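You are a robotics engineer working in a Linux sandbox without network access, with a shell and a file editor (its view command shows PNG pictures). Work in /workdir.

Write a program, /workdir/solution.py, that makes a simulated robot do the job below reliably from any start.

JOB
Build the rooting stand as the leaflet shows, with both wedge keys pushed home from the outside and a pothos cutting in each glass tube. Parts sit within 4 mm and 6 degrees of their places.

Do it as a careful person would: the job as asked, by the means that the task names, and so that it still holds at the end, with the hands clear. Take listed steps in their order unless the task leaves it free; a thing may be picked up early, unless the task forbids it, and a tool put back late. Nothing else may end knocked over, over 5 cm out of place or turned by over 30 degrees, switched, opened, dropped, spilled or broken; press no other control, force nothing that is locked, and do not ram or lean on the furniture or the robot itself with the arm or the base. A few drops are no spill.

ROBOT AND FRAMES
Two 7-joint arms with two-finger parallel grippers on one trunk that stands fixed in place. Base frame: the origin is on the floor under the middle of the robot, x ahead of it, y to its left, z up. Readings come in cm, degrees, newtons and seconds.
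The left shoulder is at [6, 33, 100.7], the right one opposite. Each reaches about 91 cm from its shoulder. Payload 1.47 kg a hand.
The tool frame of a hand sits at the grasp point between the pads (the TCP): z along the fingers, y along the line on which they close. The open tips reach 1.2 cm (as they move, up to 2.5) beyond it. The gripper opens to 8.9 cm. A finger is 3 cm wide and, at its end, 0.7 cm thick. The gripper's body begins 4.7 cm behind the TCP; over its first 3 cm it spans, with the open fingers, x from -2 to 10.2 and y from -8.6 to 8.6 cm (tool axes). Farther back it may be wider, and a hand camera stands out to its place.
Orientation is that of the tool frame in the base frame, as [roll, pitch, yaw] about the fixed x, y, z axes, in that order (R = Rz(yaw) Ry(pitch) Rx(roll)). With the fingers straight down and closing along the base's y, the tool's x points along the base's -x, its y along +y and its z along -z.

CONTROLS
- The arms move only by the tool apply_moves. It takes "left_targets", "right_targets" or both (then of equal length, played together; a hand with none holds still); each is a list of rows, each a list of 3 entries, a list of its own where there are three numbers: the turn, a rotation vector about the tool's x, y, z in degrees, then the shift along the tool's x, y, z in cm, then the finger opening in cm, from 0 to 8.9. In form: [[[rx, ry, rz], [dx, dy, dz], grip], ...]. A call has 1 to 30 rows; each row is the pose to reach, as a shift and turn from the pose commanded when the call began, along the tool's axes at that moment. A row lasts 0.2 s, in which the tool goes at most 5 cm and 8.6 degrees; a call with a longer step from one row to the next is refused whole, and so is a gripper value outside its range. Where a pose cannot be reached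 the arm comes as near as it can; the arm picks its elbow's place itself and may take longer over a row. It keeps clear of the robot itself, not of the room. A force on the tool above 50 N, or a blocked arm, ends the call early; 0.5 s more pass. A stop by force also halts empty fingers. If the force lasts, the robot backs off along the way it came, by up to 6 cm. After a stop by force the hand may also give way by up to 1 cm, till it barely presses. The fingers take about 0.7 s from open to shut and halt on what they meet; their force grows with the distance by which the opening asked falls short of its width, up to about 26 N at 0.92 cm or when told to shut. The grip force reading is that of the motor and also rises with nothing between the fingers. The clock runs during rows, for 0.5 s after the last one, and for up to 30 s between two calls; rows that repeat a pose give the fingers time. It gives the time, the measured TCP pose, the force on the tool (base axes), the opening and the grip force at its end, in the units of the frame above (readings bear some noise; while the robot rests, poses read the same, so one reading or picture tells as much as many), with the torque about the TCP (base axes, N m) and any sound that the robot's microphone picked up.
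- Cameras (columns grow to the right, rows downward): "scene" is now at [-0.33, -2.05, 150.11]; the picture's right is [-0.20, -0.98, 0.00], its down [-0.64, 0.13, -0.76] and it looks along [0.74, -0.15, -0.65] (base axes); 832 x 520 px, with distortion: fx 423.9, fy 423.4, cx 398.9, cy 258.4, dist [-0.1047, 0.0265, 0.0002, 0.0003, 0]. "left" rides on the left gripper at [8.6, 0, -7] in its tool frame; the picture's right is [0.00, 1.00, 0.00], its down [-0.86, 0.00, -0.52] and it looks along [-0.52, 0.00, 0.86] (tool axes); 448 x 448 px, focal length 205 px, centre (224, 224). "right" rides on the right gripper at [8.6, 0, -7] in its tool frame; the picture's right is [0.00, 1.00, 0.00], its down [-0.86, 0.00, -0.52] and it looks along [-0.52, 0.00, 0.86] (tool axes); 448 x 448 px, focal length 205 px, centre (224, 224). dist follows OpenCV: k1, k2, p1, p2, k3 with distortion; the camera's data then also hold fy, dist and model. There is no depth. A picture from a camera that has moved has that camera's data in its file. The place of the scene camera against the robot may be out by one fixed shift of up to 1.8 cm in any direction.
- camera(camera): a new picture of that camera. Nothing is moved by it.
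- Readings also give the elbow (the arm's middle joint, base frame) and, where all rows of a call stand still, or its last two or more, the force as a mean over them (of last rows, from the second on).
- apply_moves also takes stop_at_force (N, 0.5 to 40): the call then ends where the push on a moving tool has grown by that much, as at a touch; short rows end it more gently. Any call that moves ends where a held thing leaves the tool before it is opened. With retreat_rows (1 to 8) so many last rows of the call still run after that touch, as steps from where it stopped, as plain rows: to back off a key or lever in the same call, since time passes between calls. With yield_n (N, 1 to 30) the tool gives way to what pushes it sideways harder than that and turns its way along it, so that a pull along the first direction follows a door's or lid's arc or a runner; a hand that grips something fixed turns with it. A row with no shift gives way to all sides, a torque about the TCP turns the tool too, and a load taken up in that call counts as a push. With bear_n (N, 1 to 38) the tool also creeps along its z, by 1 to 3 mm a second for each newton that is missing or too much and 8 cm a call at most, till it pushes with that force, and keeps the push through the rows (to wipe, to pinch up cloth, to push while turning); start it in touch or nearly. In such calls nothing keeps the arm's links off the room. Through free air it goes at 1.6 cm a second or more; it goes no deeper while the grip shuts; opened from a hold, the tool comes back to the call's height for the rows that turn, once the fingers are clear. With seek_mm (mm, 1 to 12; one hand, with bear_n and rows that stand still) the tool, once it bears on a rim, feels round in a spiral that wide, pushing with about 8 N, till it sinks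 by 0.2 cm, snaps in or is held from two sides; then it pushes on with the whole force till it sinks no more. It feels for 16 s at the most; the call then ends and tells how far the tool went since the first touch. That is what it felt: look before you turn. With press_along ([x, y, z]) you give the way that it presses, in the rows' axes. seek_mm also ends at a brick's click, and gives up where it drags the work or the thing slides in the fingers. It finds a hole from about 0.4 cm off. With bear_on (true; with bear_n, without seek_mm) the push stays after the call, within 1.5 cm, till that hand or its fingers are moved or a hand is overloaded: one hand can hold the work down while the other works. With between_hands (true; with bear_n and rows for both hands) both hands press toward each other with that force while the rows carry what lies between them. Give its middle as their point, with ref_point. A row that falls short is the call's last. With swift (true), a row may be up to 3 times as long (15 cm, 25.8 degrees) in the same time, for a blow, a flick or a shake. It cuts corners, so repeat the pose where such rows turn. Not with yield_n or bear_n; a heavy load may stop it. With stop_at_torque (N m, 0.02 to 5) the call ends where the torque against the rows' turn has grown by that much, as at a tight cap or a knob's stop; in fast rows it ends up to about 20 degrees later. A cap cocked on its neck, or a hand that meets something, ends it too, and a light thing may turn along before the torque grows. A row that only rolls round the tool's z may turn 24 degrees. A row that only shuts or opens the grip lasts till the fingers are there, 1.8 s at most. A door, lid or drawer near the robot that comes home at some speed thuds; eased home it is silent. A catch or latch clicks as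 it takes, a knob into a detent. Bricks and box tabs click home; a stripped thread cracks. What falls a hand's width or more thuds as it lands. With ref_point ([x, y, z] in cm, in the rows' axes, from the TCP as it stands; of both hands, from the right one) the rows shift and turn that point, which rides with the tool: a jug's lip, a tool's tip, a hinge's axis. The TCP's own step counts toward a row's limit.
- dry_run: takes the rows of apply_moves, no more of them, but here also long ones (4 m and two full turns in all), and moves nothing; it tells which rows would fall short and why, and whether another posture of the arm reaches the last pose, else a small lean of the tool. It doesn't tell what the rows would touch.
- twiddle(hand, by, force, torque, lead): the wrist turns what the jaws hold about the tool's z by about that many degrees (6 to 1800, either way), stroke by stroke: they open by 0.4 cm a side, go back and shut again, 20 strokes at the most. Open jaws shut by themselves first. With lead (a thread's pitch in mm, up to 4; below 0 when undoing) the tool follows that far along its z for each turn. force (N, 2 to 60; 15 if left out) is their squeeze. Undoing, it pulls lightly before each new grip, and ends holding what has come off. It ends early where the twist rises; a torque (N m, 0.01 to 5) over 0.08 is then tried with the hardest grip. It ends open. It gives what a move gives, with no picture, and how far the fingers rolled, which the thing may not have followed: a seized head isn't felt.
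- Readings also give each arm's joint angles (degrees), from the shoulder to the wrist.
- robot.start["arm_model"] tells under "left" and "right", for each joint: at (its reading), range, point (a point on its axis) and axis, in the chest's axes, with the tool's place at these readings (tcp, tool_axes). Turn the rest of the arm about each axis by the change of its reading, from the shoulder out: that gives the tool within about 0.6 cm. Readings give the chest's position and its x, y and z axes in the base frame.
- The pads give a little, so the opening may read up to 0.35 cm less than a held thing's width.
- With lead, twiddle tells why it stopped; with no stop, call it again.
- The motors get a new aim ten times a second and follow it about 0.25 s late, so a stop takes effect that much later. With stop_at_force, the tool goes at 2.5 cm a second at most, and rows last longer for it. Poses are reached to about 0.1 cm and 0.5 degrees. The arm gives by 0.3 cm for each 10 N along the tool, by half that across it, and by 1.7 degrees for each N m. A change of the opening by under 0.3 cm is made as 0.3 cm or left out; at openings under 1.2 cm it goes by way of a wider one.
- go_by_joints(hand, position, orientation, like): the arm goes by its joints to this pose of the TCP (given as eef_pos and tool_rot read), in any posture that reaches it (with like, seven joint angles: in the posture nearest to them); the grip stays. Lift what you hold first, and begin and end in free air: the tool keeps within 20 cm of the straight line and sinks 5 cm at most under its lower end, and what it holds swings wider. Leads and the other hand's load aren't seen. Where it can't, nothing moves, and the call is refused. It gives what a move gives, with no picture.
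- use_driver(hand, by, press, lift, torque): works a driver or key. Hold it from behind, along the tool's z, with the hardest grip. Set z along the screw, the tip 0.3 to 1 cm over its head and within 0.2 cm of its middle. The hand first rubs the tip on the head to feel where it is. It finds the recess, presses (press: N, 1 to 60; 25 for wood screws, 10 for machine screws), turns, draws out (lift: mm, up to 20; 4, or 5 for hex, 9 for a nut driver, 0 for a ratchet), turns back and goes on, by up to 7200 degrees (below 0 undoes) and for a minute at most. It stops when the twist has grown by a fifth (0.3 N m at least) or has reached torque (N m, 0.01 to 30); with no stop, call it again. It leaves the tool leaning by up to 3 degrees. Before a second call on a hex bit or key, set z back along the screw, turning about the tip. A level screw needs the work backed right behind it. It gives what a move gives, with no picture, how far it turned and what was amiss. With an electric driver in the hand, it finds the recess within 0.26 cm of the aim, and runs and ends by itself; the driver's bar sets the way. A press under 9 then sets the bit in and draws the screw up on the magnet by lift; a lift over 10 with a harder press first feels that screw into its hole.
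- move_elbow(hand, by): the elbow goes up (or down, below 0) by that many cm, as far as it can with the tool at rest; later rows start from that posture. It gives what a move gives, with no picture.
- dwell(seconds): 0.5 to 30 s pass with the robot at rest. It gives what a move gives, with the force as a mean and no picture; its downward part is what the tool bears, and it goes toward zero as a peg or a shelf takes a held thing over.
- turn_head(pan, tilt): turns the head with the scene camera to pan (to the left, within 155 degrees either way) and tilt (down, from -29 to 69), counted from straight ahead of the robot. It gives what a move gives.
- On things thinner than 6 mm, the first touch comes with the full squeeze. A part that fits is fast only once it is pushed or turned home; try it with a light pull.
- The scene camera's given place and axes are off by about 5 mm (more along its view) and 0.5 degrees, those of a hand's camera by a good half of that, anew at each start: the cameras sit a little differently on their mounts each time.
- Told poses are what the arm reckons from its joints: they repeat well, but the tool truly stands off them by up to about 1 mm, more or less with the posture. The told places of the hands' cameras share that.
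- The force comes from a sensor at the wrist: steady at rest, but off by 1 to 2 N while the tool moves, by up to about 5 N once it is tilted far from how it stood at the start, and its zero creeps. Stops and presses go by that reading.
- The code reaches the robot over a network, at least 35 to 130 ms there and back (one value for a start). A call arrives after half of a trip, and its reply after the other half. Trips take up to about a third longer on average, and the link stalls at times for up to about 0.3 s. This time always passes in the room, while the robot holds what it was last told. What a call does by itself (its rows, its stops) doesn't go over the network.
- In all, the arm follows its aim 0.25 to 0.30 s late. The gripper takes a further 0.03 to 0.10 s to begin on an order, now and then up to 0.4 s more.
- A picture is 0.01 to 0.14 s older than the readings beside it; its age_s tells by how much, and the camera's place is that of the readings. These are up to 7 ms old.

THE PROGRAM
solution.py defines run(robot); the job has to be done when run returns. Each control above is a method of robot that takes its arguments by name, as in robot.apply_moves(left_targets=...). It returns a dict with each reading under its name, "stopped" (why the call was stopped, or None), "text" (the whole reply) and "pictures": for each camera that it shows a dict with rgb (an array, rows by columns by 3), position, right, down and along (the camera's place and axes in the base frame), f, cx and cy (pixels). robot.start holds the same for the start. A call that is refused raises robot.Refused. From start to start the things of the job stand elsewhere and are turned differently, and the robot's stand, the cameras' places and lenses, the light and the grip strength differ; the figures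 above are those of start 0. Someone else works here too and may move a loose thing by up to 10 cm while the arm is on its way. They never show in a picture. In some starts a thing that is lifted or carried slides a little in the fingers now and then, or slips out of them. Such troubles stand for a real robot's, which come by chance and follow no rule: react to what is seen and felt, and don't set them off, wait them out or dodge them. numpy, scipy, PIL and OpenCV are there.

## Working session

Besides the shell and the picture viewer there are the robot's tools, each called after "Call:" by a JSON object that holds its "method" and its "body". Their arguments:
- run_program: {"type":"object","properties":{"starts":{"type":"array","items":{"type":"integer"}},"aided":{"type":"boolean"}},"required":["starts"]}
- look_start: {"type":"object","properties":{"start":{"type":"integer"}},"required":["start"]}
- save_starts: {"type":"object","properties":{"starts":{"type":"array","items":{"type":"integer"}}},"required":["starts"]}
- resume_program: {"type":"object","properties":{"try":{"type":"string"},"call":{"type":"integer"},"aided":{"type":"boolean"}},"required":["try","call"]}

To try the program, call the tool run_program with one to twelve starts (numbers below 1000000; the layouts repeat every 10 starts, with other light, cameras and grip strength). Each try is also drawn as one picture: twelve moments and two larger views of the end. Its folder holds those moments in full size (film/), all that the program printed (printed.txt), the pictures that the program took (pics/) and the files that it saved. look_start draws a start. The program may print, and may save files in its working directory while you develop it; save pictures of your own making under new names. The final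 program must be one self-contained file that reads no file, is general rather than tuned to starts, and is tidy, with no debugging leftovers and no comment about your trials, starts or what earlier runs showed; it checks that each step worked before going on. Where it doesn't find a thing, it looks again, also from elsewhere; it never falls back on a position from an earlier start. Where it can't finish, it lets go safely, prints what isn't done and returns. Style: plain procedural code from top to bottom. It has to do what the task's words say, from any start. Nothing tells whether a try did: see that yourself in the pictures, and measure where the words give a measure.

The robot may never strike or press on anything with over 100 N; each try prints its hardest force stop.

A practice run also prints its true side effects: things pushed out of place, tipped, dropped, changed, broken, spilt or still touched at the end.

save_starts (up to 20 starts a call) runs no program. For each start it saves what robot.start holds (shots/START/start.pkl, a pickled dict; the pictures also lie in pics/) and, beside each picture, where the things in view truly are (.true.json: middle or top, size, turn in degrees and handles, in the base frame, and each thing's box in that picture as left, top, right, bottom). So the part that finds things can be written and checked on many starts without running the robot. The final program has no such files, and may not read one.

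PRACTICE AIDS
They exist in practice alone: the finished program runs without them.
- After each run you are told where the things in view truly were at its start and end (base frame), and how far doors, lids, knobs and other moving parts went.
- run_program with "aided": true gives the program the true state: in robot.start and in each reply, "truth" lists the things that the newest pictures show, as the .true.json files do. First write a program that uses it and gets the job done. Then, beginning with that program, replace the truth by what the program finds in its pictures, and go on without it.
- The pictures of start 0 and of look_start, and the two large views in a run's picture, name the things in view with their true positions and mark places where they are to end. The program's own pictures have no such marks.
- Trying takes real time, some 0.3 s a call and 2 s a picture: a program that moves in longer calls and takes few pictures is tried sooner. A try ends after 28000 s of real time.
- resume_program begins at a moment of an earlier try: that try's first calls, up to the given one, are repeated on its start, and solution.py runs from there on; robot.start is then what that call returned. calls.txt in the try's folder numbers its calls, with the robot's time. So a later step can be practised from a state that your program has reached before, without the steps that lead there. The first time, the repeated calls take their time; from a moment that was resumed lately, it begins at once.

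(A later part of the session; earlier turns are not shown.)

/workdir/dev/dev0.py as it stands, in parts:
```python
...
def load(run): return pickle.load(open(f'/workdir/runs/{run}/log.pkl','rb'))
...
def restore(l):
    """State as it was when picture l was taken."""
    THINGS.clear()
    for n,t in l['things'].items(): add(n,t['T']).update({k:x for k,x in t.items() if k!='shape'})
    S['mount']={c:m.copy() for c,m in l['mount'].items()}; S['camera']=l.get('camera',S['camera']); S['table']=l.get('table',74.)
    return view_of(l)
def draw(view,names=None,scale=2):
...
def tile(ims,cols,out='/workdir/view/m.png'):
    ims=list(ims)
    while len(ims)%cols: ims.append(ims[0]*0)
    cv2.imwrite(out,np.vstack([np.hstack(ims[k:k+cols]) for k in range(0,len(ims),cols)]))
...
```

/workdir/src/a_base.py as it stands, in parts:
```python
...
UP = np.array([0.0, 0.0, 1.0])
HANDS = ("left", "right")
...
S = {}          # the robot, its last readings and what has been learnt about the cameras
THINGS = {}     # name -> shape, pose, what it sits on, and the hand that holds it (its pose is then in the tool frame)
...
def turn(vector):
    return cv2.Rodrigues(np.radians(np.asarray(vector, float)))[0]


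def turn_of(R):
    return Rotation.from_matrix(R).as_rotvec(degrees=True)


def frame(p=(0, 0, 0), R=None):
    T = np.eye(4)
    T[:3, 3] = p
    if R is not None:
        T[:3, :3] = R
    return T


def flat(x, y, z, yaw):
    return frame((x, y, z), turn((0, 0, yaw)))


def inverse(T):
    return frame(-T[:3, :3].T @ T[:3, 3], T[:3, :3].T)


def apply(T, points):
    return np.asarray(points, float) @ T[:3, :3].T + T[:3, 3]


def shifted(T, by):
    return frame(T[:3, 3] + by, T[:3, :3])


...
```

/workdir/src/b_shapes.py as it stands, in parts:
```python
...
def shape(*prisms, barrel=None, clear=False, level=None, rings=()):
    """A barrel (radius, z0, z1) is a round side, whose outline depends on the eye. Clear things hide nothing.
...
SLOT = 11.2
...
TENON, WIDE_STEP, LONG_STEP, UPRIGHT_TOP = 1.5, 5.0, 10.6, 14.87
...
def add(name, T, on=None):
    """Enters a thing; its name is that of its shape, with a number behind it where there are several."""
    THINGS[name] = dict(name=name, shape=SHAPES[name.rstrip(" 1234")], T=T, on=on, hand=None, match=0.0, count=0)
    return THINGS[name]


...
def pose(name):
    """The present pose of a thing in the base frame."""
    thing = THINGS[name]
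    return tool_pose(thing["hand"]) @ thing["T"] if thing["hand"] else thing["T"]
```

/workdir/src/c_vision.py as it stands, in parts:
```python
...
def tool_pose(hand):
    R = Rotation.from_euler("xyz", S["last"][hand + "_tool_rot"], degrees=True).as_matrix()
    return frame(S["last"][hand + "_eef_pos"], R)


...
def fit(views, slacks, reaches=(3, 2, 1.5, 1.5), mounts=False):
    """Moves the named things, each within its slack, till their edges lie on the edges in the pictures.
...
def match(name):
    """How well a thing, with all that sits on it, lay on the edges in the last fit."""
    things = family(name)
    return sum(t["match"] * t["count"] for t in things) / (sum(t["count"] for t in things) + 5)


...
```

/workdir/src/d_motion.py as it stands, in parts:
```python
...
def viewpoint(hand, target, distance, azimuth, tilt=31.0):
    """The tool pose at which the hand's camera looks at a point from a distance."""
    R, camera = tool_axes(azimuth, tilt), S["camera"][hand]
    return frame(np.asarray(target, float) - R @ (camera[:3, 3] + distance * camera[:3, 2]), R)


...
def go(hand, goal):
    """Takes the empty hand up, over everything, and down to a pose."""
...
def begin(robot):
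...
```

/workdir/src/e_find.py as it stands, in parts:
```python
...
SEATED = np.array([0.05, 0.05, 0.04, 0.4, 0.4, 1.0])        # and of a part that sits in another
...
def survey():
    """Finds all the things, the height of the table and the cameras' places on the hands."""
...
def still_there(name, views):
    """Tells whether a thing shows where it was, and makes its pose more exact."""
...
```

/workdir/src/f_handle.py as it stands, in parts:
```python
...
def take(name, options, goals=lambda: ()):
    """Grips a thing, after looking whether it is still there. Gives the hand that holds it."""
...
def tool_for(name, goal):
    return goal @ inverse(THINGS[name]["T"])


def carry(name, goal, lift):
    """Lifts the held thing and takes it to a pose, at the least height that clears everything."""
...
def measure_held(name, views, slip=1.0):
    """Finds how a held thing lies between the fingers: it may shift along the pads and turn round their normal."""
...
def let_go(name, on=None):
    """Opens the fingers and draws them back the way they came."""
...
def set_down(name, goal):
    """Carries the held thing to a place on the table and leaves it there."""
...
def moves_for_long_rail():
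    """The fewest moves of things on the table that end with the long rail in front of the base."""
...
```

View /workdir/view/m.png

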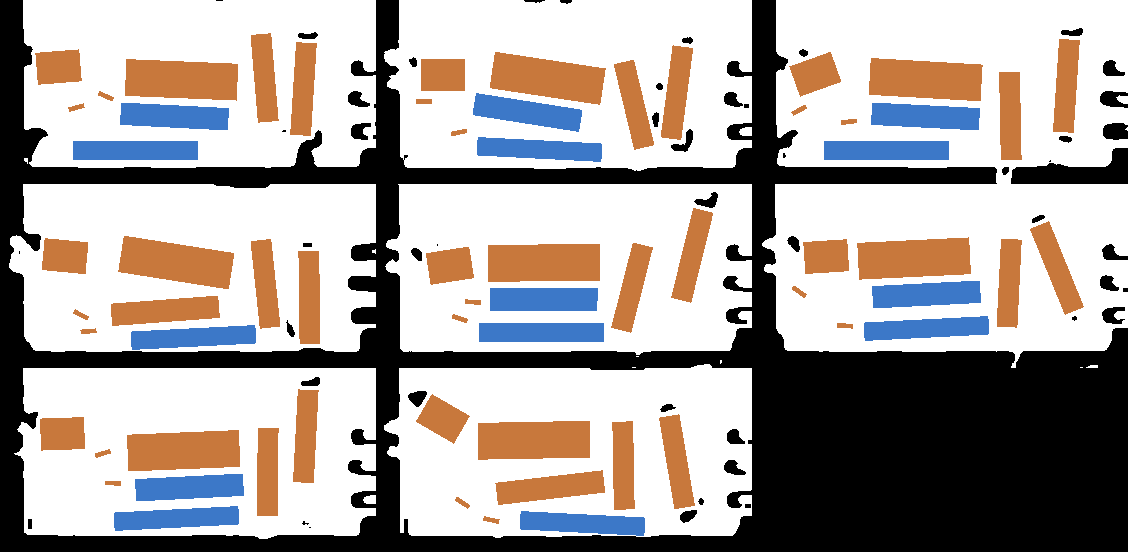

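```bash
cd /workdir && cat > src/z_debug.py <<'E'


# ---- DEBUG ONLY
import pickle, traceback
LOG = []
_DBG = open('dbg.txt', 'w')
def dbg(*a): print(*a, file=_DBG, flush=True)
_picture, _move, _travel, _grip = picture, move, travel, grip
def _now(): return '%6.1f' % S['last']['time']
class _Spy:
    def __init__(self, robot): self._r = robot; self.n = 0; self.reply = None
    def __getattr__(self, k):
        a = getattr(self._r, k)
        if k in ('start', 'Refused') or not callable(a): return a
        def call(*p, **kw):
            self.n += 1; self.reply = a(*p, **kw); return self.reply
        return call
def _tag(): return '#%d %s' % (S['robot'].n, _now())
def picture(camera):
    v = _picture(camera); reply = S['robot'].reply
    LOG.append(dict(name='%03d' % len(LOG), cam=camera, pic=reply['pictures'][camera], truth=reply.get('truth'), read={k: x for k, x in S['last'].items() if k not in ('pictures', 'truth')},
                    things={n: {k: x for k, x in t.items() if k != 'shape'} for n, t in THINGS.items()}, mount={c: m.copy() for c, m in S['mount'].items()}, camera=S['camera'], table=S['table'], call=S['robot'].n,
                    state={k: x for k, x in S.items() if k not in ('robot', 'last')}))
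    v['name'] = LOG[-1]['name']
    dbg(_tag(), 'pic', camera, LOG[-1]['name'])
    return v
def _sound():
    return [l for l in S['last']['text'].split('\n') if not l.startswith(('time', 'left_', 'right_', 'chest', 'head', 'truth')) and l.strip()] or ''
def _f(a, n=2): return '[' + ' '.join(('%.*f' % (n, x)) for x in a) + ']'
def _report(kind, hand, goal, r):
    e = tool_pose(hand); L = S['last']
    dbg(_tag(), kind, hand[0], _f(goal[:3, 3]), 'e', _f(e[:3, 3] - goal[:3, 3]), _f(turn_of(e[:3, :3] @ goal[:3, :3].T), 1), 'F', _f(L[hand + '_ft_force'], 1), _f(L[hand + '_ft_torque']), 'w', L[hand + '_grip_width'], _f(L[hand + '_joint angles'], 0) if kind == 'travel' or r else '', 'elb', int(L[hand + '_elbow'][2]), r or '', _sound() if not r else '')
    return r
def move(hand, *goals, **k): return _report('move', hand, goals[-1], _move(hand, *goals, **k))
def travel(hand, goal): return _report('travel', hand, goal, _travel(hand, goal))
def grip(hand, width):
    r = _grip(hand, width); dbg(_tag(), 'grip', hand[0], round(width, 2), '->', r, S['last'][hand + '_finger_force'], _f(S['last'][hand + '_ft_force'], 1), _sound()); return r
_run = run
def run(robot):
    np.set_printoptions(suppress=True, linewidth=200)
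    try: _run(_Spy(robot))
    except BaseException: dbg(traceback.format_exc()); print(traceback.format_exc()[-600:])
    finally: pickle.dump(LOG, open('log.pkl', 'wb'))
E
cat > dev/build.sh <<'E'
#!/bin/sh
# usage: dev/build.sh [job file]   (debug build)
cd /workdir && cat src/a_base.py src/b_shapes.py src/c_vision.py src/d_motion.py src/e_find.py src/f_handle.py ${@:-src/g_job.py} src/z_debug.py > solution.py && python3 -m py_compile solution.py
E
chmod +x dev/build.sh
cat > dev/t1.py <<'E'

def miss(name, goal, tip):
    """Where a point of the held thing is against where it should be, and the turn between, in the base frame."""
    now = pose(name)
    return apply(now, tip) - apply(goal, tip), turn_of(now[:3, :3] @ goal[:3, :3].T)

def insert(name, goal, entries):
    hand = THINGS[name]["hand"]
    bias, spin = np.zeros(3), np.zeros(3)
    def to(h, off=np.zeros(3), **k):
        G = frame(goal[:3, 3] + h * UP + bias + off, turn(spin) @ goal[:3, :3])
        r = move(hand, tool_for(name, G), **k)
        e, t = miss(name, shifted(goal, h * UP + off), (0, 0, 0))
        dbg('      at %.2f' % h, _f(e), _f(t))
        return r, e, t
    for h in entries:
        for k, off in enumerate([(0, 0), (0, .08), (0, -.08), (.08, 0), (-.08, 0), (.08, .08), (-.08, -.08), (.08, -.08), (-.08, .08)]):
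            off = np.r_[off, 0.]
            for _ in range(3):
                to(h + 0.7, off)
                r, e, t = to(h + 0.25, off, step=0.2)
                if np.hypot(*e[:2]) < 0.03 and abs(t[2]) < 0.15: break
                bias[:2] -= 0.8 * e[:2]; spin -= 0.8 * t
            r, e, t = to(h - 0.4, off, step=0.1, stop_at_force=2.5)
            picture(hand)
            if e[2] < 0.15: break
    to(0.3, step=0.3, stop_at_force=5)
    to(-0.4, step=0.1, stop_at_force=8)

def seat(name, x, z, yaw=0):
    T = pose("base") @ flat(x, 0, z, yaw)
    return T if T[:3, 0] @ pose(name)[:3, 0] > 0 else T @ flat(0, 0, 0, 180)

def run(robot):
    begin(robot)
    survey()
    dbg(S['mount'], S['table'])
    for name, place in moves_for_long_rail():
        take(name, rail_by_end if name == "long rail" else rail_by_middle, lambda: [place])
        set_down(name, place)
    ups = sorted(("upright 1", "upright 2"), key=lambda n: pose(n)[1, 3])
    for name, x in zip(ups, SLOT * np.sign(pose("base")[1, 0]) * np.array([-1, 1])):
        hand = take(name, upright_by_top, lambda: [shifted(seat(name, x, 0.9), h * UP) for h in (0, 3)])
        carry(name, shifted(seat(name, x, 0.9), 2.8 * UP), 2.5)
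        v = [picture(hand)]
        still_there("base", v); measure_held(name, v)
        insert(name, seat(name, x, 0.9), [TENON])
        let_go(name, "base")
        v = [picture(hand)]; still_there(name, v)
    go("left", viewpoint("left", apply(pose("base"), (0, 0, 8)), 24, -20, 45)); v = [picture("left")]
    go("left", viewpoint("left", apply(pose("base"), (0, 0, 8)), 26, -80, 31)); v += [picture("left")]
    still_there("base", v); fit(v, {n: SEATED * 2 for n in ups})
    for n in ups: d = inverse(pose("base")) @ pose(n); dbg(n, _f(d[:3, 3]), _f(apply(d, (0, 0, 14.8))), _f(turn_of(d[:3, :3])), match(n))
    for name, z, entries in (("wide rail", 5.9, [9.87, 5.6]), ("long rail", 11.5, [4.27])):
        hand = take(name, rail_by_middle, lambda: [shifted(seat(name, 0, z), h * UP) for h in (0, 16.8 - z)])
        carry(name, shifted(seat(name, 0, 16.8), (-5, 0, 0)), 2.5)
        v = [picture(hand)]
        still_there("base", v); measure_held(name, v)
        move(hand, tool_for(name, seat(name, 0, 16.8)))
        insert(name, seat(name, 0, z), entries)
        let_go(name, "base")
        v = [picture(hand)]; still_there(name, v)
    go("left", viewpoint("left", apply(pose("base"), (0, 0, 8)), 24, -20, 45)); picture("left")
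E
dev/build.sh dev/t1.py
```

```text
(no output)
```

Call:
{"method": "run_program", "body": {"starts": [31], "aided": true}}

```text
start 31: the program ran to its end; ended at 226 s after 167 calls; force stops 0; side effects: none; picture: runs/007_start31/film.png
truly, at the start (base frame, cm): stand base middle [69.9, 2.5, 75.2], turned -93.0 degrees; stepped upright middle [72.9, 36.0, 81.7], turned -86.0 degrees; wedge key middle [65.8, 21.3, 75.2], turned -114.0 degrees; stepped upright middle [73.3, 30.4, 81.7], turned -86.0 degrees; wedge key middle [63.0, 28.8, 75.2], turned 106.0 degrees; wide rail middle [55.1, 8.9, 74.7], turned -86.0 degrees; long rail middle [79.2, 6.4, 74.7], turned -90.0 degrees; glass tube middle [62.2, -18.9, 81.3], turned -85.0 degrees; pothos cutting middle [59.4, -27.4, 82.4], turned -24.0 degrees; glass tube middle [67.6, -18.5, 81.3], turned -85.0 degrees; pothos cutting middle [64.8, -27.8, 82.4], turned 16.0 degrees; glass tube middle [73.0, -18.0, 81.3], turned -85.0 degrees; pothos cutting middle [70.2, -28.1, 82.4], turned -9.0 degrees; glass tube middle [78.4, -17.6, 81.3], turned -85.0 degrees; pothos cutting middle [75.6, -28.5, 82.4], turned 6.0 degrees; cutting holder middle [67.5, -28.0, 77.7], turned -94.0 degrees
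truly, at the end (base frame, cm): stand base middle [69.9, 2.5, 75.2], turned -92.0 degrees; stepped upright middle [70.0, 20.5, 76.8], turned -92.0 degrees; wedge key middle [65.8, 21.3, 75.2], turned -114.0 degrees; stepped upright middle [69.4, -7.9, 82.4], turned -92.0 degrees; wedge key middle [63.0, 28.8, 75.2], turned 106.0 degrees; wide rail middle [69.9, 3.0, 79.5], turned -92.0 degrees; long rail middle [69.9, 3.4, 83.6], turned -92.0 degrees; glass tube middle [62.2, -18.9, 81.3], turned -85.0 degrees; pothos cutting middle [59.4, -27.4, 82.4], turned -24.0 degrees; glass tube middle [67.6, -18.5, 81.3], turned -85.0 degrees; pothos cutting middle [64.8, -27.8, 82.4], turned 16.0 degrees; glass tube middle [73.0, -18.0, 81.3], turned -85.0 degrees; pothos cutting middle [70.2, -28.1, 82.4], turned -9.0 degrees; glass tube middle [78.4, -17.6, 81.3], turned -85.0 degrees; pothos cutting middle [75.6, -28.5, 82.4], turned 6.0 degrees; tube holder middle [70.3, -18.3, 75.5], turned -85.0 degrees
```

```bash
cd /workdir && grep -v options runs/007_start31/dbg.txt | cut -c1-200 | sed -n '14,135p'
```

```text
#14   18.2 pic left 003
#15   19.6 travel l [59.48 7.05 97.59] e [-0.06 -0.13 0.05] [-0.1 0.1 0.0] F [0.2 -0.4 -0.1] [0.02 0.01 -0.05] w 8.87 [27 6 0 120 -15 24 24] elb 129  
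#16   19.6 pic left 004
#17   21.6 travel l [64.93 23.98 95.59] e [0.03 0.03 -0.01] [-0.1 0.0 0.2] F [0.0 -0.3 -0.3] [0.03 0.00 -0.03] w 8.87 [21 13 -7 111 -34 41 73] elb 128  
#18   21.6 pic left 005
#19   29.3 travel l [65.63 6.03 96.00] e [-0.02 0.04 0.03] [-0.1 -0.2 0.0] F [0.1 -0.2 -0.4] [0.01 -0.01 -0.04] w 8.87 [12 23 7 96 31 45 -71] elb 125  
#20   30.8 move l [65.63 6.03 88.47] e [-0.01 0.03 -0.05] [-0.2 -0.1 0.1] F [0.0 0.0 0.1] [0.01 -0.02 -0.03] w 8.87  elb 123  ["left joints allow a turn about the tool's z of: [150.0, -260.0]"]
#21   30.8 pic left 006
#22   32.2 move l [65.63 6.03 96.00] e [-0.03 0.05 -0.03] [-0.1 -0.1 0.1] F [-0.2 -0.1 -0.4] [-0.01 -0.04 -0.02] w 8.87  elb 125  ["left joints allow a turn about the tool's z of: [110.0, -250.0]"]
#23   36.7 travel l [58.02 1.08 96.00] e [-0.02 0.04 -0.03] [0.2 0.1 0.2] F [0.6 -0.2 -1.1] [0.00 -0.03 -0.07] w 8.87 [47 13 -6 116 -78 39 111] elb 128  
#24   38.3 move l [58.02 1.08 85.80] e [0.04 -0.02 0.06] [0.2 0.0 0.2] F [0.3 -0.1 -0.7] [-0.03 -0.02 -0.10] w 8.87  elb 125  ["left joints allow a turn about the tool's z of: [300.0, -40.0]"]
#25   38.3 pic left 007
{'left': array([ 0.09857345, -0.02291325, -0.18816   , -0.12505901,  0.07759308, -0.18164172]), 'right': array([-0.04629903, -0.13782427, -0.23094276, -0.27968051,  0.16035767, -0.1192461 ])} 73.88840
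#26   42.4 move l [58.02 1.08 95.89] e [-0.02 0.00 -0.02] [0.2 0.1 0.1] F [-0.1 0.2 -0.8] [-0.05 -0.07 -0.15] w 8.87  elb 128  ["left joints allow a turn about the tool's z of: [280.0, -60.0]"]
#27   46.8 travel l [54.98 10.34 95.89] e [0.01 -0.01 0.01] [-0.1 -0.2 -0.1] F [0.4 -0.1 -0.9] [-0.01 0.05 -0.01] w 8.87 [19 10 2 107 10 58 -70] elb 128  
#28   48.6 move l [54.98 10.34 83.34] e [0.00 -0.03 -0.02] [-0.1 -0.2 -0.0] F [0.0 -0.2 -0.7] [-0.01 -0.02 0.00] w 8.87  elb 126  ["left joints allow a turn about the tool's z of: [150.0, -280.0]"]
#29   48.6 pic left 008
   there? wide rail 0.89 0.89 280 [ 0.03 -0.01  0.04] 0.02
#30   49.7 grip l 6.3 -> 6.27 0.1 [0.4 -0.4 -0.7] ["left joints allow a turn about the tool's z of: [150.0, -280.0]"]
#31   50.8 move l [55.06 9.64 79.45] e [-0.00 -0.01 0.02] [0.0 0.0 -0.1] F [0.4 -0.6 -0.1] [0.08 0.05 -0.01] w 6.27  elb 125  ["left joints allow a turn about the tool's z of: [150.0, -270.0]"]
#32   52.6 move l [55.10 9.12 76.49] e [-0.02 -0.01 -0.03] [0.0 0.0 -0.1] F [0.3 -0.2 -0.5] [0.01 0.03 -0.01] w 6.27  elb 123  ["left joints allow a turn about the tool's z of: [150.0, -280.0]"]
#33   52.6 pic left 009
   there? wide rail 0.90 0.90 241 [-0.02  0.03  0.04] -0.03
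#34   54.2 grip l 0.0 -> 5.59 27.6 [0.3 -0.5 -0.4] ["left joints allow a turn about the tool's z of: [150.0, -280.0]"]
#35   55.2 move l [55.10 9.12 78.49] e [-0.07 0.01 -0.01] [0.0 0.0 -0.1] F [0.2 -0.2 -1.6] [0.02 0.02 -0.01] w 5.59  elb 124  ["left joints allow a turn about the tool's z of: [150.0, -280.0]"]
#36   57.3 move l [60.51 2.66 78.36] e [0.04 0.02 0.00] [-0.2 -0.1 0.0] F [0.6 0.1 -2.0] [-0.02 0.07 -0.01] w 5.59  elb 119  ["left joints allow a turn about the tool's z of: [140.0, -270.0]"]
#37   57.3 pic left 010
   held wide rail 0.94 227 [-0.02 -0.03 -0.04] [-0.01  0.04  0.02]
#38   58.2 move l [60.48 2.68 77.20] e [-0.01 -0.05 -0.00] [-0.2 -0.1 0.1] F [0.0 -0.3 -1.6] [0.02 -0.02 0.00] w 5.59  elb 119  ["left joints allow a turn about the tool's z of: [130.0, -270.0]"]
#39   60.1 move l [60.48 2.68 76.30] e [0.05 -0.02 0.18] [-0.2 -0.1 0.1] F [-0.8 -0.2 1.7] [0.40 0.05 0.09] w 5.59 [23 42 4 94 10 41 -74] elb 119 stopped in row 5 (left hand): the force on the tool ch
#40   61.1 grip l 6.3 -> 6.32 0.1 [0.2 -0.3 0.0] ["left joints allow a turn about the tool's z of: [130.0, -270.0]"]
#41   62.7 move l [60.58 3.89 83.37] e [-0.06 0.05 0.04] [0.0 0.0 0.0] F [0.2 -0.3 -0.9] [0.03 0.02 -0.01] w 6.32  elb 122  ["left joints allow a turn about the tool's z of: [130.0, -270.0]"]
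#42   62.7 pic left 011
   there? wide rail 0.90 0.90 280 [-0.04 -0.02  0.06] -0.03
#43   64.8 move l [60.58 3.89 95.89] e [-0.04 -0.06 0.05] [0.0 0.0 -0.1] F [0.0 -0.2 -0.2] [0.02 0.01 0.00] w 6.32  elb 124  ["left joints allow a turn about the tool's z of: [110.0, -260.0]"]
#44   68.0 travel l [73.45 20.05 95.89] e [-0.00 -0.02 -0.01] [0.2 -0.1 -0.1] F [0.3 0.0 -0.9] [-0.03 -0.04 -0.10] w 6.32 [22 22 -14 109 -32 6 42] elb 125  
#45   69.8 move l [73.45 20.05 81.80] e [0.09 0.01 0.11] [0.2 -0.1 -0.1] F [0.7 -0.6 -0.5] [0.01 0.02 -0.04] w 6.32  elb 119  ["left joints allow a turn about the tool's z of: [340.0, -240.0]"]
#46   69.8 pic left 012
   there? long rail 0.91 0.91 200 [-0.03  0.03  0.02] 0.03
#47   70.9 grip l 4.35 -> 4.32 0.0 [0.2 -0.4 -0.9] ["left joints allow a turn about the tool's z of: [340.0, -240.0]"]
#48   71.9 move l [76.24 20.10 78.99] e [-0.01 0.01 -0.01] [0.2 -0.1 -0.1] F [0.3 -0.2 -0.4] [-0.01 0.01 -0.07] w 4.32  elb 116  ["left joints allow a turn about the tool's z of: [360.0, -330.0]"]
#49   73.7 move l [78.36 20.12 76.87] e [-0.02 0.01 0.04] [0.2 -0.1 -0.1] F [0.5 -0.7 -0.9] [0.04 -0.01 -0.02] w 4.32  elb 113  ["left joints allow a turn about the tool's z of: [270.0, -230.0]"]
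#50   73.7 pic left 013
   there? long rail 0.93 0.93 115 [-0.01  0.01  0.02] -0.04
#51   75.4 grip l 0.0 -> 3.76 27.4 [0.2 -0.6 -0.7] ["left joints allow a turn about the tool's z of: [270.0, -230.0]"]
#52   76.4 move l [78.36 20.12 78.87] e [-0.10 -0.03 -0.04] [0.2 0.0 -0.1] F [-0.3 -0.4 -2.1] [0.13 -0.13 -0.05] w 3.76  elb 115  ["left joints allow a turn about the tool's z of: [270.0, -220.0]"]
#53   80.3 move l [51.33 25.98 78.85] e [-0.02 0.04 -0.03] [0.1 0.1 -0.0] F [0.0 0.0 -2.0] [0.08 -0.07 -0.11] w 3.76  elb 121  ["left joints allow a turn about the tool's z of: [300.0, -260.0]"]
#54   80.3 pic left 014
   held long rail 0.94 97 [ 0.02 -0.05 -0.01] [0.31 0.2  0.01]
#55   81.3 move l [51.27 25.96 77.65] e [-0.00 0.05 -0.01] [-0.1 -0.1 -0.0] F [0.1 -0.2 -1.6] [0.12 -0.03 -0.07] w 3.76  elb 120  ["left joints allow a turn about the tool's z of: [300.0, -270.0]"]
#56   83.2 move l [51.27 25.96 76.75] e [-0.00 0.03 0.20] [-0.1 -0.1 -0.0] F [-0.2 -1.0 -0.2] [0.18 0.00 -0.01] w 3.76 [64 44 -53 156 -14 -50 46] elb 119 stopped in row 5 (left hand): the force on the
#57   84.2 grip l 4.35 -> 4.35 0.0 [0.2 -0.6 -0.5] ["left joints allow a turn about the tool's z of: [300.0, -270.0]"]
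#58   85.8 move l [46.28 25.99 81.86] e [0.01 -0.03 0.02] [0.0 0.0 -0.1] F [0.2 0.0 -1.1] [-0.03 -0.08 -0.09] w 4.35  elb 125  ["left joints allow a turn about the tool's z of: [300.0, -170.0]"]
#59   85.8 pic left 015
   there? long rail 0.96 0.96 206 [ 0.01 -0.01  0.06] 0.01
#60   87.7 move l [46.28 25.99 95.89] e [0.01 -0.04 -0.05] [0.0 0.1 -0.1] F [0.2 -0.1 -0.8] [-0.03 -0.05 -0.09] w 4.35  elb 128  ["left joints allow a turn about the tool's z of: [220.0, -220.0]"]
#61   92.0 travel l [69.71 30.12 95.89] e [0.01 -0.06 -0.03] [0.2 0.1 0.1] F [0.2 -0.4 -0.6] [0.04 0.00 -0.02] w 4.35 [4 19 -0 100 -4 41 11] elb 126  
#62   92.9 move l [69.71 30.12 94.74] e [-0.03 -0.03 -0.03] [0.2 0.1 0.1] F [0.0 -0.2 -1.1] [0.02 -0.04 -0.03] w 4.35  elb 126  ["left joints allow a turn about the tool's z of: [210.0, -200.0]"]
#63   92.9 pic left 016
   there? upright 1 0.82 0.80 54 [ 0.   -0.04  0.01] -0.10
#64   94.1 grip l 3.0 -> 2.96 0.1 [0.1 -0.1 -1.1] ["left joints allow a turn about the tool's z of: [210.0, -200.0]"]
#65   95.2 move l [71.07 30.19 90.99] e [0.05 0.05 0.01] [0.2 0.1 0.2] F [0.6 0.0 -0.3] [-0.02 0.08 -0.04] w 2.96  elb 125  ["left joints allow a turn about the tool's z of: [210.0, -200.0]"]
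#66   97.0 move l [72.09 30.27 88.17] e [0.04 0.06 0.04] [0.2 0.1 0.2] F [0.4 -0.5 -0.1] [0.04 0.03 -0.01] w 2.96  elb 123  ["left joints allow a turn about the tool's z of: [210.0, -200.0]"]
#67   97.0 pic left 017
   there? upright 1 0.78 0.72 55 [-0.03  0.05  0.07] -0.18
#68   98.6 grip l 0.0 -> 1.21 28.0 [0.2 -0.2 -0.3] ["left joints allow a turn about the tool's z of: [210.0, -200.0]"]
#69   99.8 move l [72.09 30.27 90.67] e [0.02 0.02 0.04] [0.2 0.1 0.2] F [0.1 -0.4 -1.0] [0.04 0.00 -0.02] w 1.21  elb 124  ["left joints allow a turn about the tool's z of: [210.0, -200.0]"]
#70  104.8 move l [68.19 -8.70 91.58] e [0.01 -0.03 -0.01] [0.0 -0.2 -0.1] F [0.1 -0.4 -1.0] [0.03 0.00 -0.03] w 1.21  elb 115  ["left joints allow a turn about the tool's z of: [230.0, -150.0]"]
#71  104.8 pic left 018
   there? base 0.95 0.95 221 [-0.    0.05 -0.01] 0.10
   held upright 1 0.59 54 [ 0.   -0.04  0.07] [-0.13 -0.01  0.01]
#72  105.7 move l [68.17 -8.66 90.90] e [-0.03 0.04 0.07] [0.0 -0.4 -0.2] F [0.0 -0.2 -0.8] [0.00 -0.02 -0.03] w 1.21  elb 116  ["left joints allow a turn about the tool's z of: [230.0, -150.0]"]
      at 2.20 [0.05 0.04 0.08] [0.03 -0.35 -0.19]
#73  106.9 move l [68.17 -8.66 90.45] e [-0.04 0.04 -0.05] [0.0 -0.4 -0.2] F [0.1 -0.4 -1.0] [0.03 -0.01 -0.03] w 1.21  elb 115  ["left joints allow a turn about the tool's z of: [230.0, -150.0]"]
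      at 1.75 [0.04 0.04 -0.04] [0.03 -0.35 -0.19]
#74  107.7 move l [68.21 -8.69 90.91] e [-0.04 -0.01 -0.04] [0.1 -0.0 -0.0] F [0.0 -0.1 -1.6] [0.01 -0.04 -0.03] w 1.21  elb 115  ["left joints allow a turn about the tool's z of: [230.0, -150.0]"]
      at 2.20 [-0.06 -0.03 -0.03] [0.05 0.25 0.11]
#75  109.1 move l [68.21 -8.69 90.46] e [-0.03 -0.03 -0.05] [0.1 -0.1 0.2] F [0.1 -0.1 -1.1] [0.00 -0.01 -0.03] w 1.21  elb 115  ["left joints allow a turn about the tool's z of: [230.0, -150.0]"]
      at 1.75 [-0.03 -0.04 -0.04] [0.05 0.15 0.31]
#76  110.0 move l [68.20 -8.64 90.90] e [0.01 0.04 -0.02] [0.1 0.1 -0.1] F [0.2 -0.2 -1.5] [0.02 -0.02 -0.03] w 1.21  elb 115  ["left joints allow a turn about the tool's z of: [230.0, -150.0]"]
      at 2.20 [-0.02 0.07 -0.02] [0.05 0.25 -0.19]
#77  111.2 move l [68.20 -8.64 90.45] e [0.01 -0.05 -0.04] [0.1 0.1 -0.1] F [0.0 0.0 -0.8] [-0.02 -0.01 -0.04] w 1.21  elb 115  ["left joints allow a turn about the tool's z of: [230.0, -150.0]"]
      at 1.75 [-0.02 -0.02 -0.04] [0.05 0.25 -0.19]
#78  113.2 move l [68.17 -8.61 89.80] e [0.02 0.00 0.05] [0.1 0.2 -0.2] F [0.3 -0.4 -1.0] [0.03 0.02 -0.03] w 1.21  elb 115  ["left joints allow a turn about the tool's z of: [230.0, -150.0]"]
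      at 1.10 [-0.02 0.06 0.05] [0.05 0.15 -0.19]
#79  113.2 pic left 019
#80  114.5 move l [68.17 -8.61 89.00] e [0.01 -0.01 -0.01] [0.2 0.3 -0.2] F [0.3 -0.3 -0.9] [0.01 0.03 -0.02] w 1.21  elb 115  ["left joints allow a turn about the tool's z of: [230.0, -150.0]"]
      at 0.30 [-0.05 0.07 -0.01] [0.15 0.24 -0.15]
#81  116.7 move l [68.17 -8.61 88.30] e [0.02 -0.04 0.46] [0.2 0.1 -0.2] F [-1.1 0.4 4.3] [0.14 0.05 0.01] w 1.21  elb 115  ["left joints allow a turn about the tool's z of: [230.0, -150.0]"]
      at -0.40 [0.01 0.04 0.46] [0.14 0.04 -0.15]
#82  118.1 grip l 3.0 -> 2.96 0.0 [0.2 -0.2 -0.7] ["left joints allow a turn about the tool's z of: [230.0, -150.0]"]
#83  119.7 move l [65.83 -8.56 95.35] e [-0.07 0.07 -0.50] [0.0 0.0 0.0] F [0.3 -0.3 -0.9] [0.03 0.01 -0.02] w 2.96  elb 118  ["left joints allow a turn about the tool's z of: [230.0, -150.0]"]
#84  119.7 pic left 020
   there? upright 1 0.92 0.76 54 [-0.02  0.01  0.01] -0.03
#85  120.7 move l [65.76 -8.49 95.89] e [0.02 0.03 0.07] [-0.1 0.0 -0.0] F [0.0 -0.4 -1.0] [0.03 -0.04 -0.02] w 2.96  elb 119  ["left joints allow a turn about the tool's z of: [230.0, -150.0]"]
#86  122.3 travel l [70.83 35.85 95.31] e [-0.07 0.08 -0.03] [-0.1 -0.0 0.0] F [0.0 0.0 -0.7] [0.00 -0.02 -0.02] w 2.96 [-2 28 -1 84 0 58 2] elb 124  
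#87  122.3 pic left 021
   there? upright 2 0.86 0.73 50 [ 0.01  0.07 -0.1 ] 0.00
#88  123.2 grip l 3.0 -> 2.96 0.0 [0.5 -0.5 -0.3] ["left joints allow a turn about the tool's z of: [190.0, -190.0]"]
#89  124.2 move l [71.54 35.97 91.28] e [-0.01 -0.00 0.05] [-0.0 -0.0 0.1] F [0.3 -0.3 0.0] [0.04 0.03 -0.02] w 2.96  elb 122  ["left joints allow a turn about the tool's z of: [190.0, -190.0]"]
#90  126.0 move l [72.06 36.01 88.32] e [-0.02 0.02 -0.00] [-0.0 -0.0 0.1] F [0.5 -0.4 -0.1] [0.04 0.07 0.00] w 2.96  elb 121  ["left joints allow a turn about the tool's z of: [200.0, -190.0]"]
#91  126.0 pic left 022
   there? upright 2 0.69 0.74 75 [-0.17 -0.14 -0.03] -0.63
#92  127.1 grip l 0.0 -> 1.21 27.0 [0.2 -0.8 -0.3] ["left joints allow a turn about the tool's z of: [200.0, -190.0]"]
#93  128.3 move l [72.06 36.01 90.82] e [-0.01 0.04 -0.01] [-0.0 0.1 0.1] F [0.1 -0.4 -0.9] [0.04 0.00 -0.02] w 1.21  elb 122  ["left joints allow a turn about the tool's z of: [200.0, -190.0]"]
#94  131.8 move l [69.60 13.72 91.80] e [-0.01 0.04 0.11] [0.1 -0.2 -0.1] F [0.4 0.8 1.5] [0.20 0.03 -0.02] w 1.33  elb 122  ["left joints allow a turn about the tool's z of: [210.0, -170.0]"]
#95  131.8 pic left 023
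   there? base 0.70 0.70 202 [-0.11 -0.12 -0.04] 0.38
   held upright 2 0.29 68 [0.04 0.03 0.15] [-0.9  -0.09  0.03]
#96  132.7 move l [69.47 13.56 91.00] e [0.10 -0.22 0.78] [-0.0 -0.8 0.1] F [0.5 -1.1 8.0] [0.22 -0.08 -0.04] w 1.36  elb 122  ["left joints allow a turn about the tool's z of: [210.0, -170.0]"]
      at 2.20 [0.30 -0.22 0.79] [-0.01 -0.82 0.07]
#97  134.7 move l [69.47 13.56 90.55] e [0.10 -0.55 1.05] [-0.7 -0.7 -0.2] F [-0.1 -5.3 18.6] [0.20 -0.04 -0.03] w 1.36 [16 34 3 81 -4 55 18] elb 122 fell short 
      at 1.75 [0.27 -0.72 1.06] [-0.70 -0.69 -0.24]
#98  135.7 move l [69.39 14.00 91.01] e [-0.30 0.77 -1.94] [0.6 1.7 0.0] F [0.5 -0.7 -0.8] [0.10 0.06 -0.01] w 0.0 [15 36 2 81 -5 57 18] elb 121 stopped in row 1 (left hand): the held thing left the t
      at 2.20 [-0.93 1.51 -1.95] [1.19 2.24 0.22]
#99  138.1 move l [69.39 14.00 90.56] e [-0.07 0.00 0.06] [-0.1 0.1 0.0] F [0.1 -0.3 -0.7] [0.02 0.01 -0.02] w 0.0  elb 121  ["left joints allow a turn about the tool's z of: [210.0, -170.0]"]
      at 1.75 [-0.32 0.55 0.06] [0.44 0.67 0.23]
#100  138.9 move l [69.52 13.64 91.00] e [-0.02 0.03 0.05] [0.2 0.1 0.2] F [0.4 -0.4 -0.5] [0.04 0.05 -0.01] w 0.0  elb 121  ["left joints allow a turn about the tool's z of: [210.0, -170.0]"]
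      at 2.20 [-0.01 0.22 0.04] [0.42 0.17 0.23]
#101  140.1 move l [69.52 13.64 90.55] e [0.00 0.02 0.06] [0.2 0.1 0.2] F [0.0 -0.1 -0.3] [0.00 0.00 -0.01] w 0.0  elb 121  ["left joints allow a turn about the tool's z of: [210.0, -170.0]"]
      at 1.75 [0.01 0.21 0.05] [0.42 0.17 0.23]
#102  142.2 move l [69.48 13.56 89.90] e [-0.04 -0.05 0.01] [-0.1 -0.2 -0.1] F [0.3 -0.2 -0.4] [0.00 0.03 -0.02] w 0.0  elb 121  ["left joints allow a turn about the tool's z of: [210.0, -180.0]"]
```

```bash
cd /workdir && sed -i "s/'chest', 'head', 'truth'))/'chest', 'head', 'truth', 'left joints', 'right joints'))/" src/z_debug.py && cat > dev/see.py <<'E'
# usage: see.py run scale cols pic[:x0,y0,x1,y1][r] ...   (r = raw, no overlay); state is that of the next picture where there is one
exec(open('/workdir/dev/dev0.py').read())
L=load(sys.argv[1]); sc=float(sys.argv[2]); ims=[]
for a in sys.argv[4:]:
    raw=a.endswith('r'); a=a.rstrip('r'); k,*c=a.split(':'); v=restore(L[int(k)])
    if raw: THINGS.clear()
    im=draw(v,scale=sc)
    x0,y0,x1,y1=[int(int(q)*sc) for q in (c[0].split(',') if c else (0,0,448,390))]
    im=im[y0:y1,x0:x1].copy(); cv2.putText(im,k,(4,16),0,.5,(0,255,255),1); ims.append(im)
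H=max(i.shape[0] for i in ims);W=max(i.shape[1] for i in ims)
tile([np.pad(i,((0,H-i.shape[0]),(0,W-i.shape[1]),(0,0))) for i in ims],int(sys.argv[3]))
E
python3 dev/see.py 007_start31 2 4 18:130,130,320,340 22:130,130,320,340 23:130,130,320,340 23:130,130,320,340r; grep -n "^ *94\|^ *95\|^ *98" runs/007_start31/calls.txt | cut -c1-300; grep "#98" runs/007_start31/dbg.txt | cut -c150-
```

```text
94:94 131.8 s apply_moves
95:95 131.8 s camera
98:98 135.7 s apply_moves
ped in row 1 (left hand): the held thing left the tool; the commanded pose is now the measured one 
```

View /workdir/view/m.png

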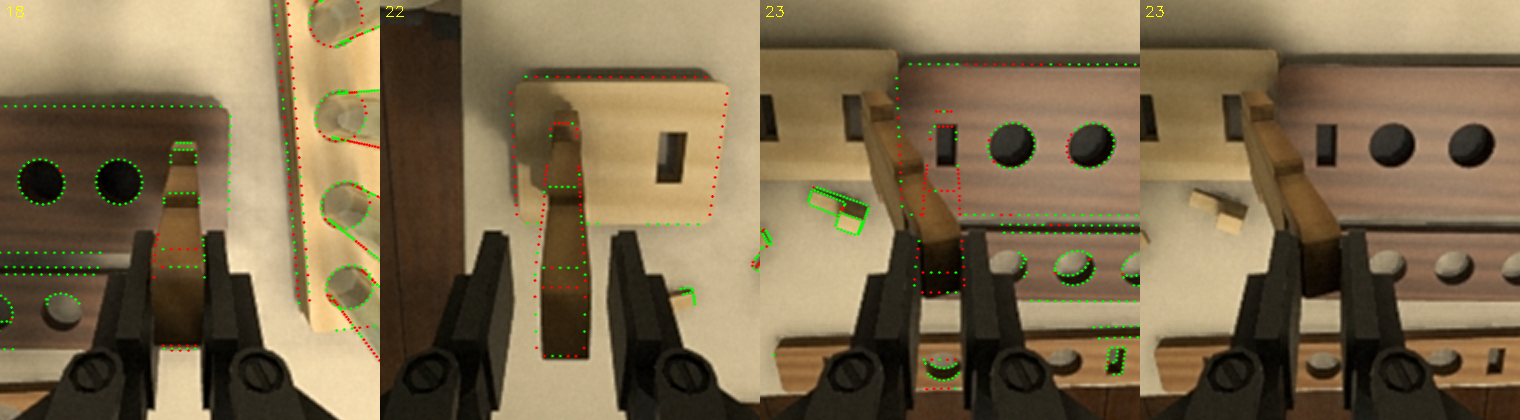

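```bash
cd /workdir && cat >> src/z_debug.py <<'E'
def resume(robot, run, k):
    l = pickle.load(open(f'/workdir/runs/{run}/log.pkl', 'rb'))[k]
    S.clear(); THINGS.clear(); S.update(l['state']); S.update(robot=robot, last=robot.start, mount=l['mount'])
    if 'arm_model' not in robot.start: robot.start.update({k: v for k, v in pickle.load(open('/workdir/shots/0/start.pkl', 'rb')).items() if k not in robot.start})
    for k2, v in l['read'].items(): robot.start.setdefault(k2, v)
    S['aim'] = {h: tool_pose(h) for h in HANDS}; S['grip'] = dict(S['grip'])
    for n, t in l['things'].items(): add(n, t['T']).update(t)
E
sed -i 's/state={k: x for k, x in S.items() if k not in (.robot., .last.)}/state=__import__("copy").deepcopy({k: x for k, x in S.items() if k not in ("robot", "last")})/' src/z_debug.py
cat > dev/t2.py <<'E'
def run(robot):
    resume(robot, '007_start31', 22)
    S['grip']['left'] = 0
    picture('left')
    move('left', shifted(S['aim']['left'], (0, 0, 1))); picture('left')
    for k in range(3):
        move('left', shifted(S['aim']['left'], (0, -2, 0)), step=2); picture('left')
E
dev/build.sh dev/t2.py
```

```text
(no output)
```

Call:
{"method": "resume_program", "body": {"try": "007_start31", "call": 93, "aided": true}}

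```text
start 31: the program ran to its end; ended at 132 s after 9 calls; force stops 0; side effects: root upright0 is still touched; picture: runs/008_start31/film.png
truly, at the start (base frame, cm): stand base middle [69.9, 2.5, 75.2], turned -93.0 degrees; stepped upright middle [72.9, 36.0, 81.7], turned -86.0 degrees; wedge key middle [65.8, 21.3, 75.2], turned -114.0 degrees; stepped upright middle [73.3, 30.4, 81.7], turned -86.0 degrees; wedge key middle [63.0, 28.8, 75.2], turned 106.0 degrees; wide rail middle [55.1, 8.9, 74.7], turned -86.0 degrees; long rail middle [79.2, 6.4, 74.7], turned -90.0 degrees; glass tube middle [62.2, -18.9, 81.3], turned -85.0 degrees; pothos cutting middle [59.4, -27.4, 82.4], turned -24.0 degrees; glass tube middle [67.6, -18.5, 81.3], turned -85.0 degrees; pothos cutting middle [64.8, -27.8, 82.4], turned 16.0 degrees; glass tube middle [73.0, -18.0, 81.3], turned -85.0 degrees; pothos cutting middle [70.2, -28.1, 82.4], turned -9.0 degrees; glass tube middle [78.4, -17.6, 81.3], turned -85.0 degrees; pothos cutting middle [75.6, -28.5, 82.4], turned 6.0 degrees; cutting holder middle [67.5, -28.0, 77.7], turned -94.0 degrees
truly, at the end (base frame, cm): stand base middle [69.9, 2.5, 75.2], turned -93.0 degrees; stepped upright middle [72.8, 30.1, 82.8], turned -86.0 degrees; wedge key middle [65.8, 21.3, 75.2], turned -114.0 degrees; stepped upright middle [69.4, -8.7, 82.3], turned -93.0 degrees; wedge key middle [63.0, 28.8, 75.2], turned 106.0 degrees; wide rail middle [60.5, 2.5, 74.7], turned -93.0 degrees; long rail middle [52.0, 12.3, 74.7], turned -90.0 degrees; glass tube middle [62.2, -18.9, 81.3], turned -85.0 degrees; pothos cutting middle [59.4, -27.4, 82.4], turned -24.0 degrees; glass tube middle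 [67.6, -18.5, 81.3], turned -85.0 degrees; pothos cutting middle [64.8, -27.8, 82.4], turned 16.0 degrees; glass tube middle [73.0, -18.0, 81.3], turned -85.0 degrees; pothos cutting middle [70.2, -28.1, 82.4], turned -9.0 degrees; glass tube middle [78.4, -17.6, 81.3], turned -85.0 degrees; pothos cutting middle [75.6, -28.5, 82.4], turned 6.0 degrees; slotted block middle [73.2, 27.4, 74.9], turned -86.0 degrees
```

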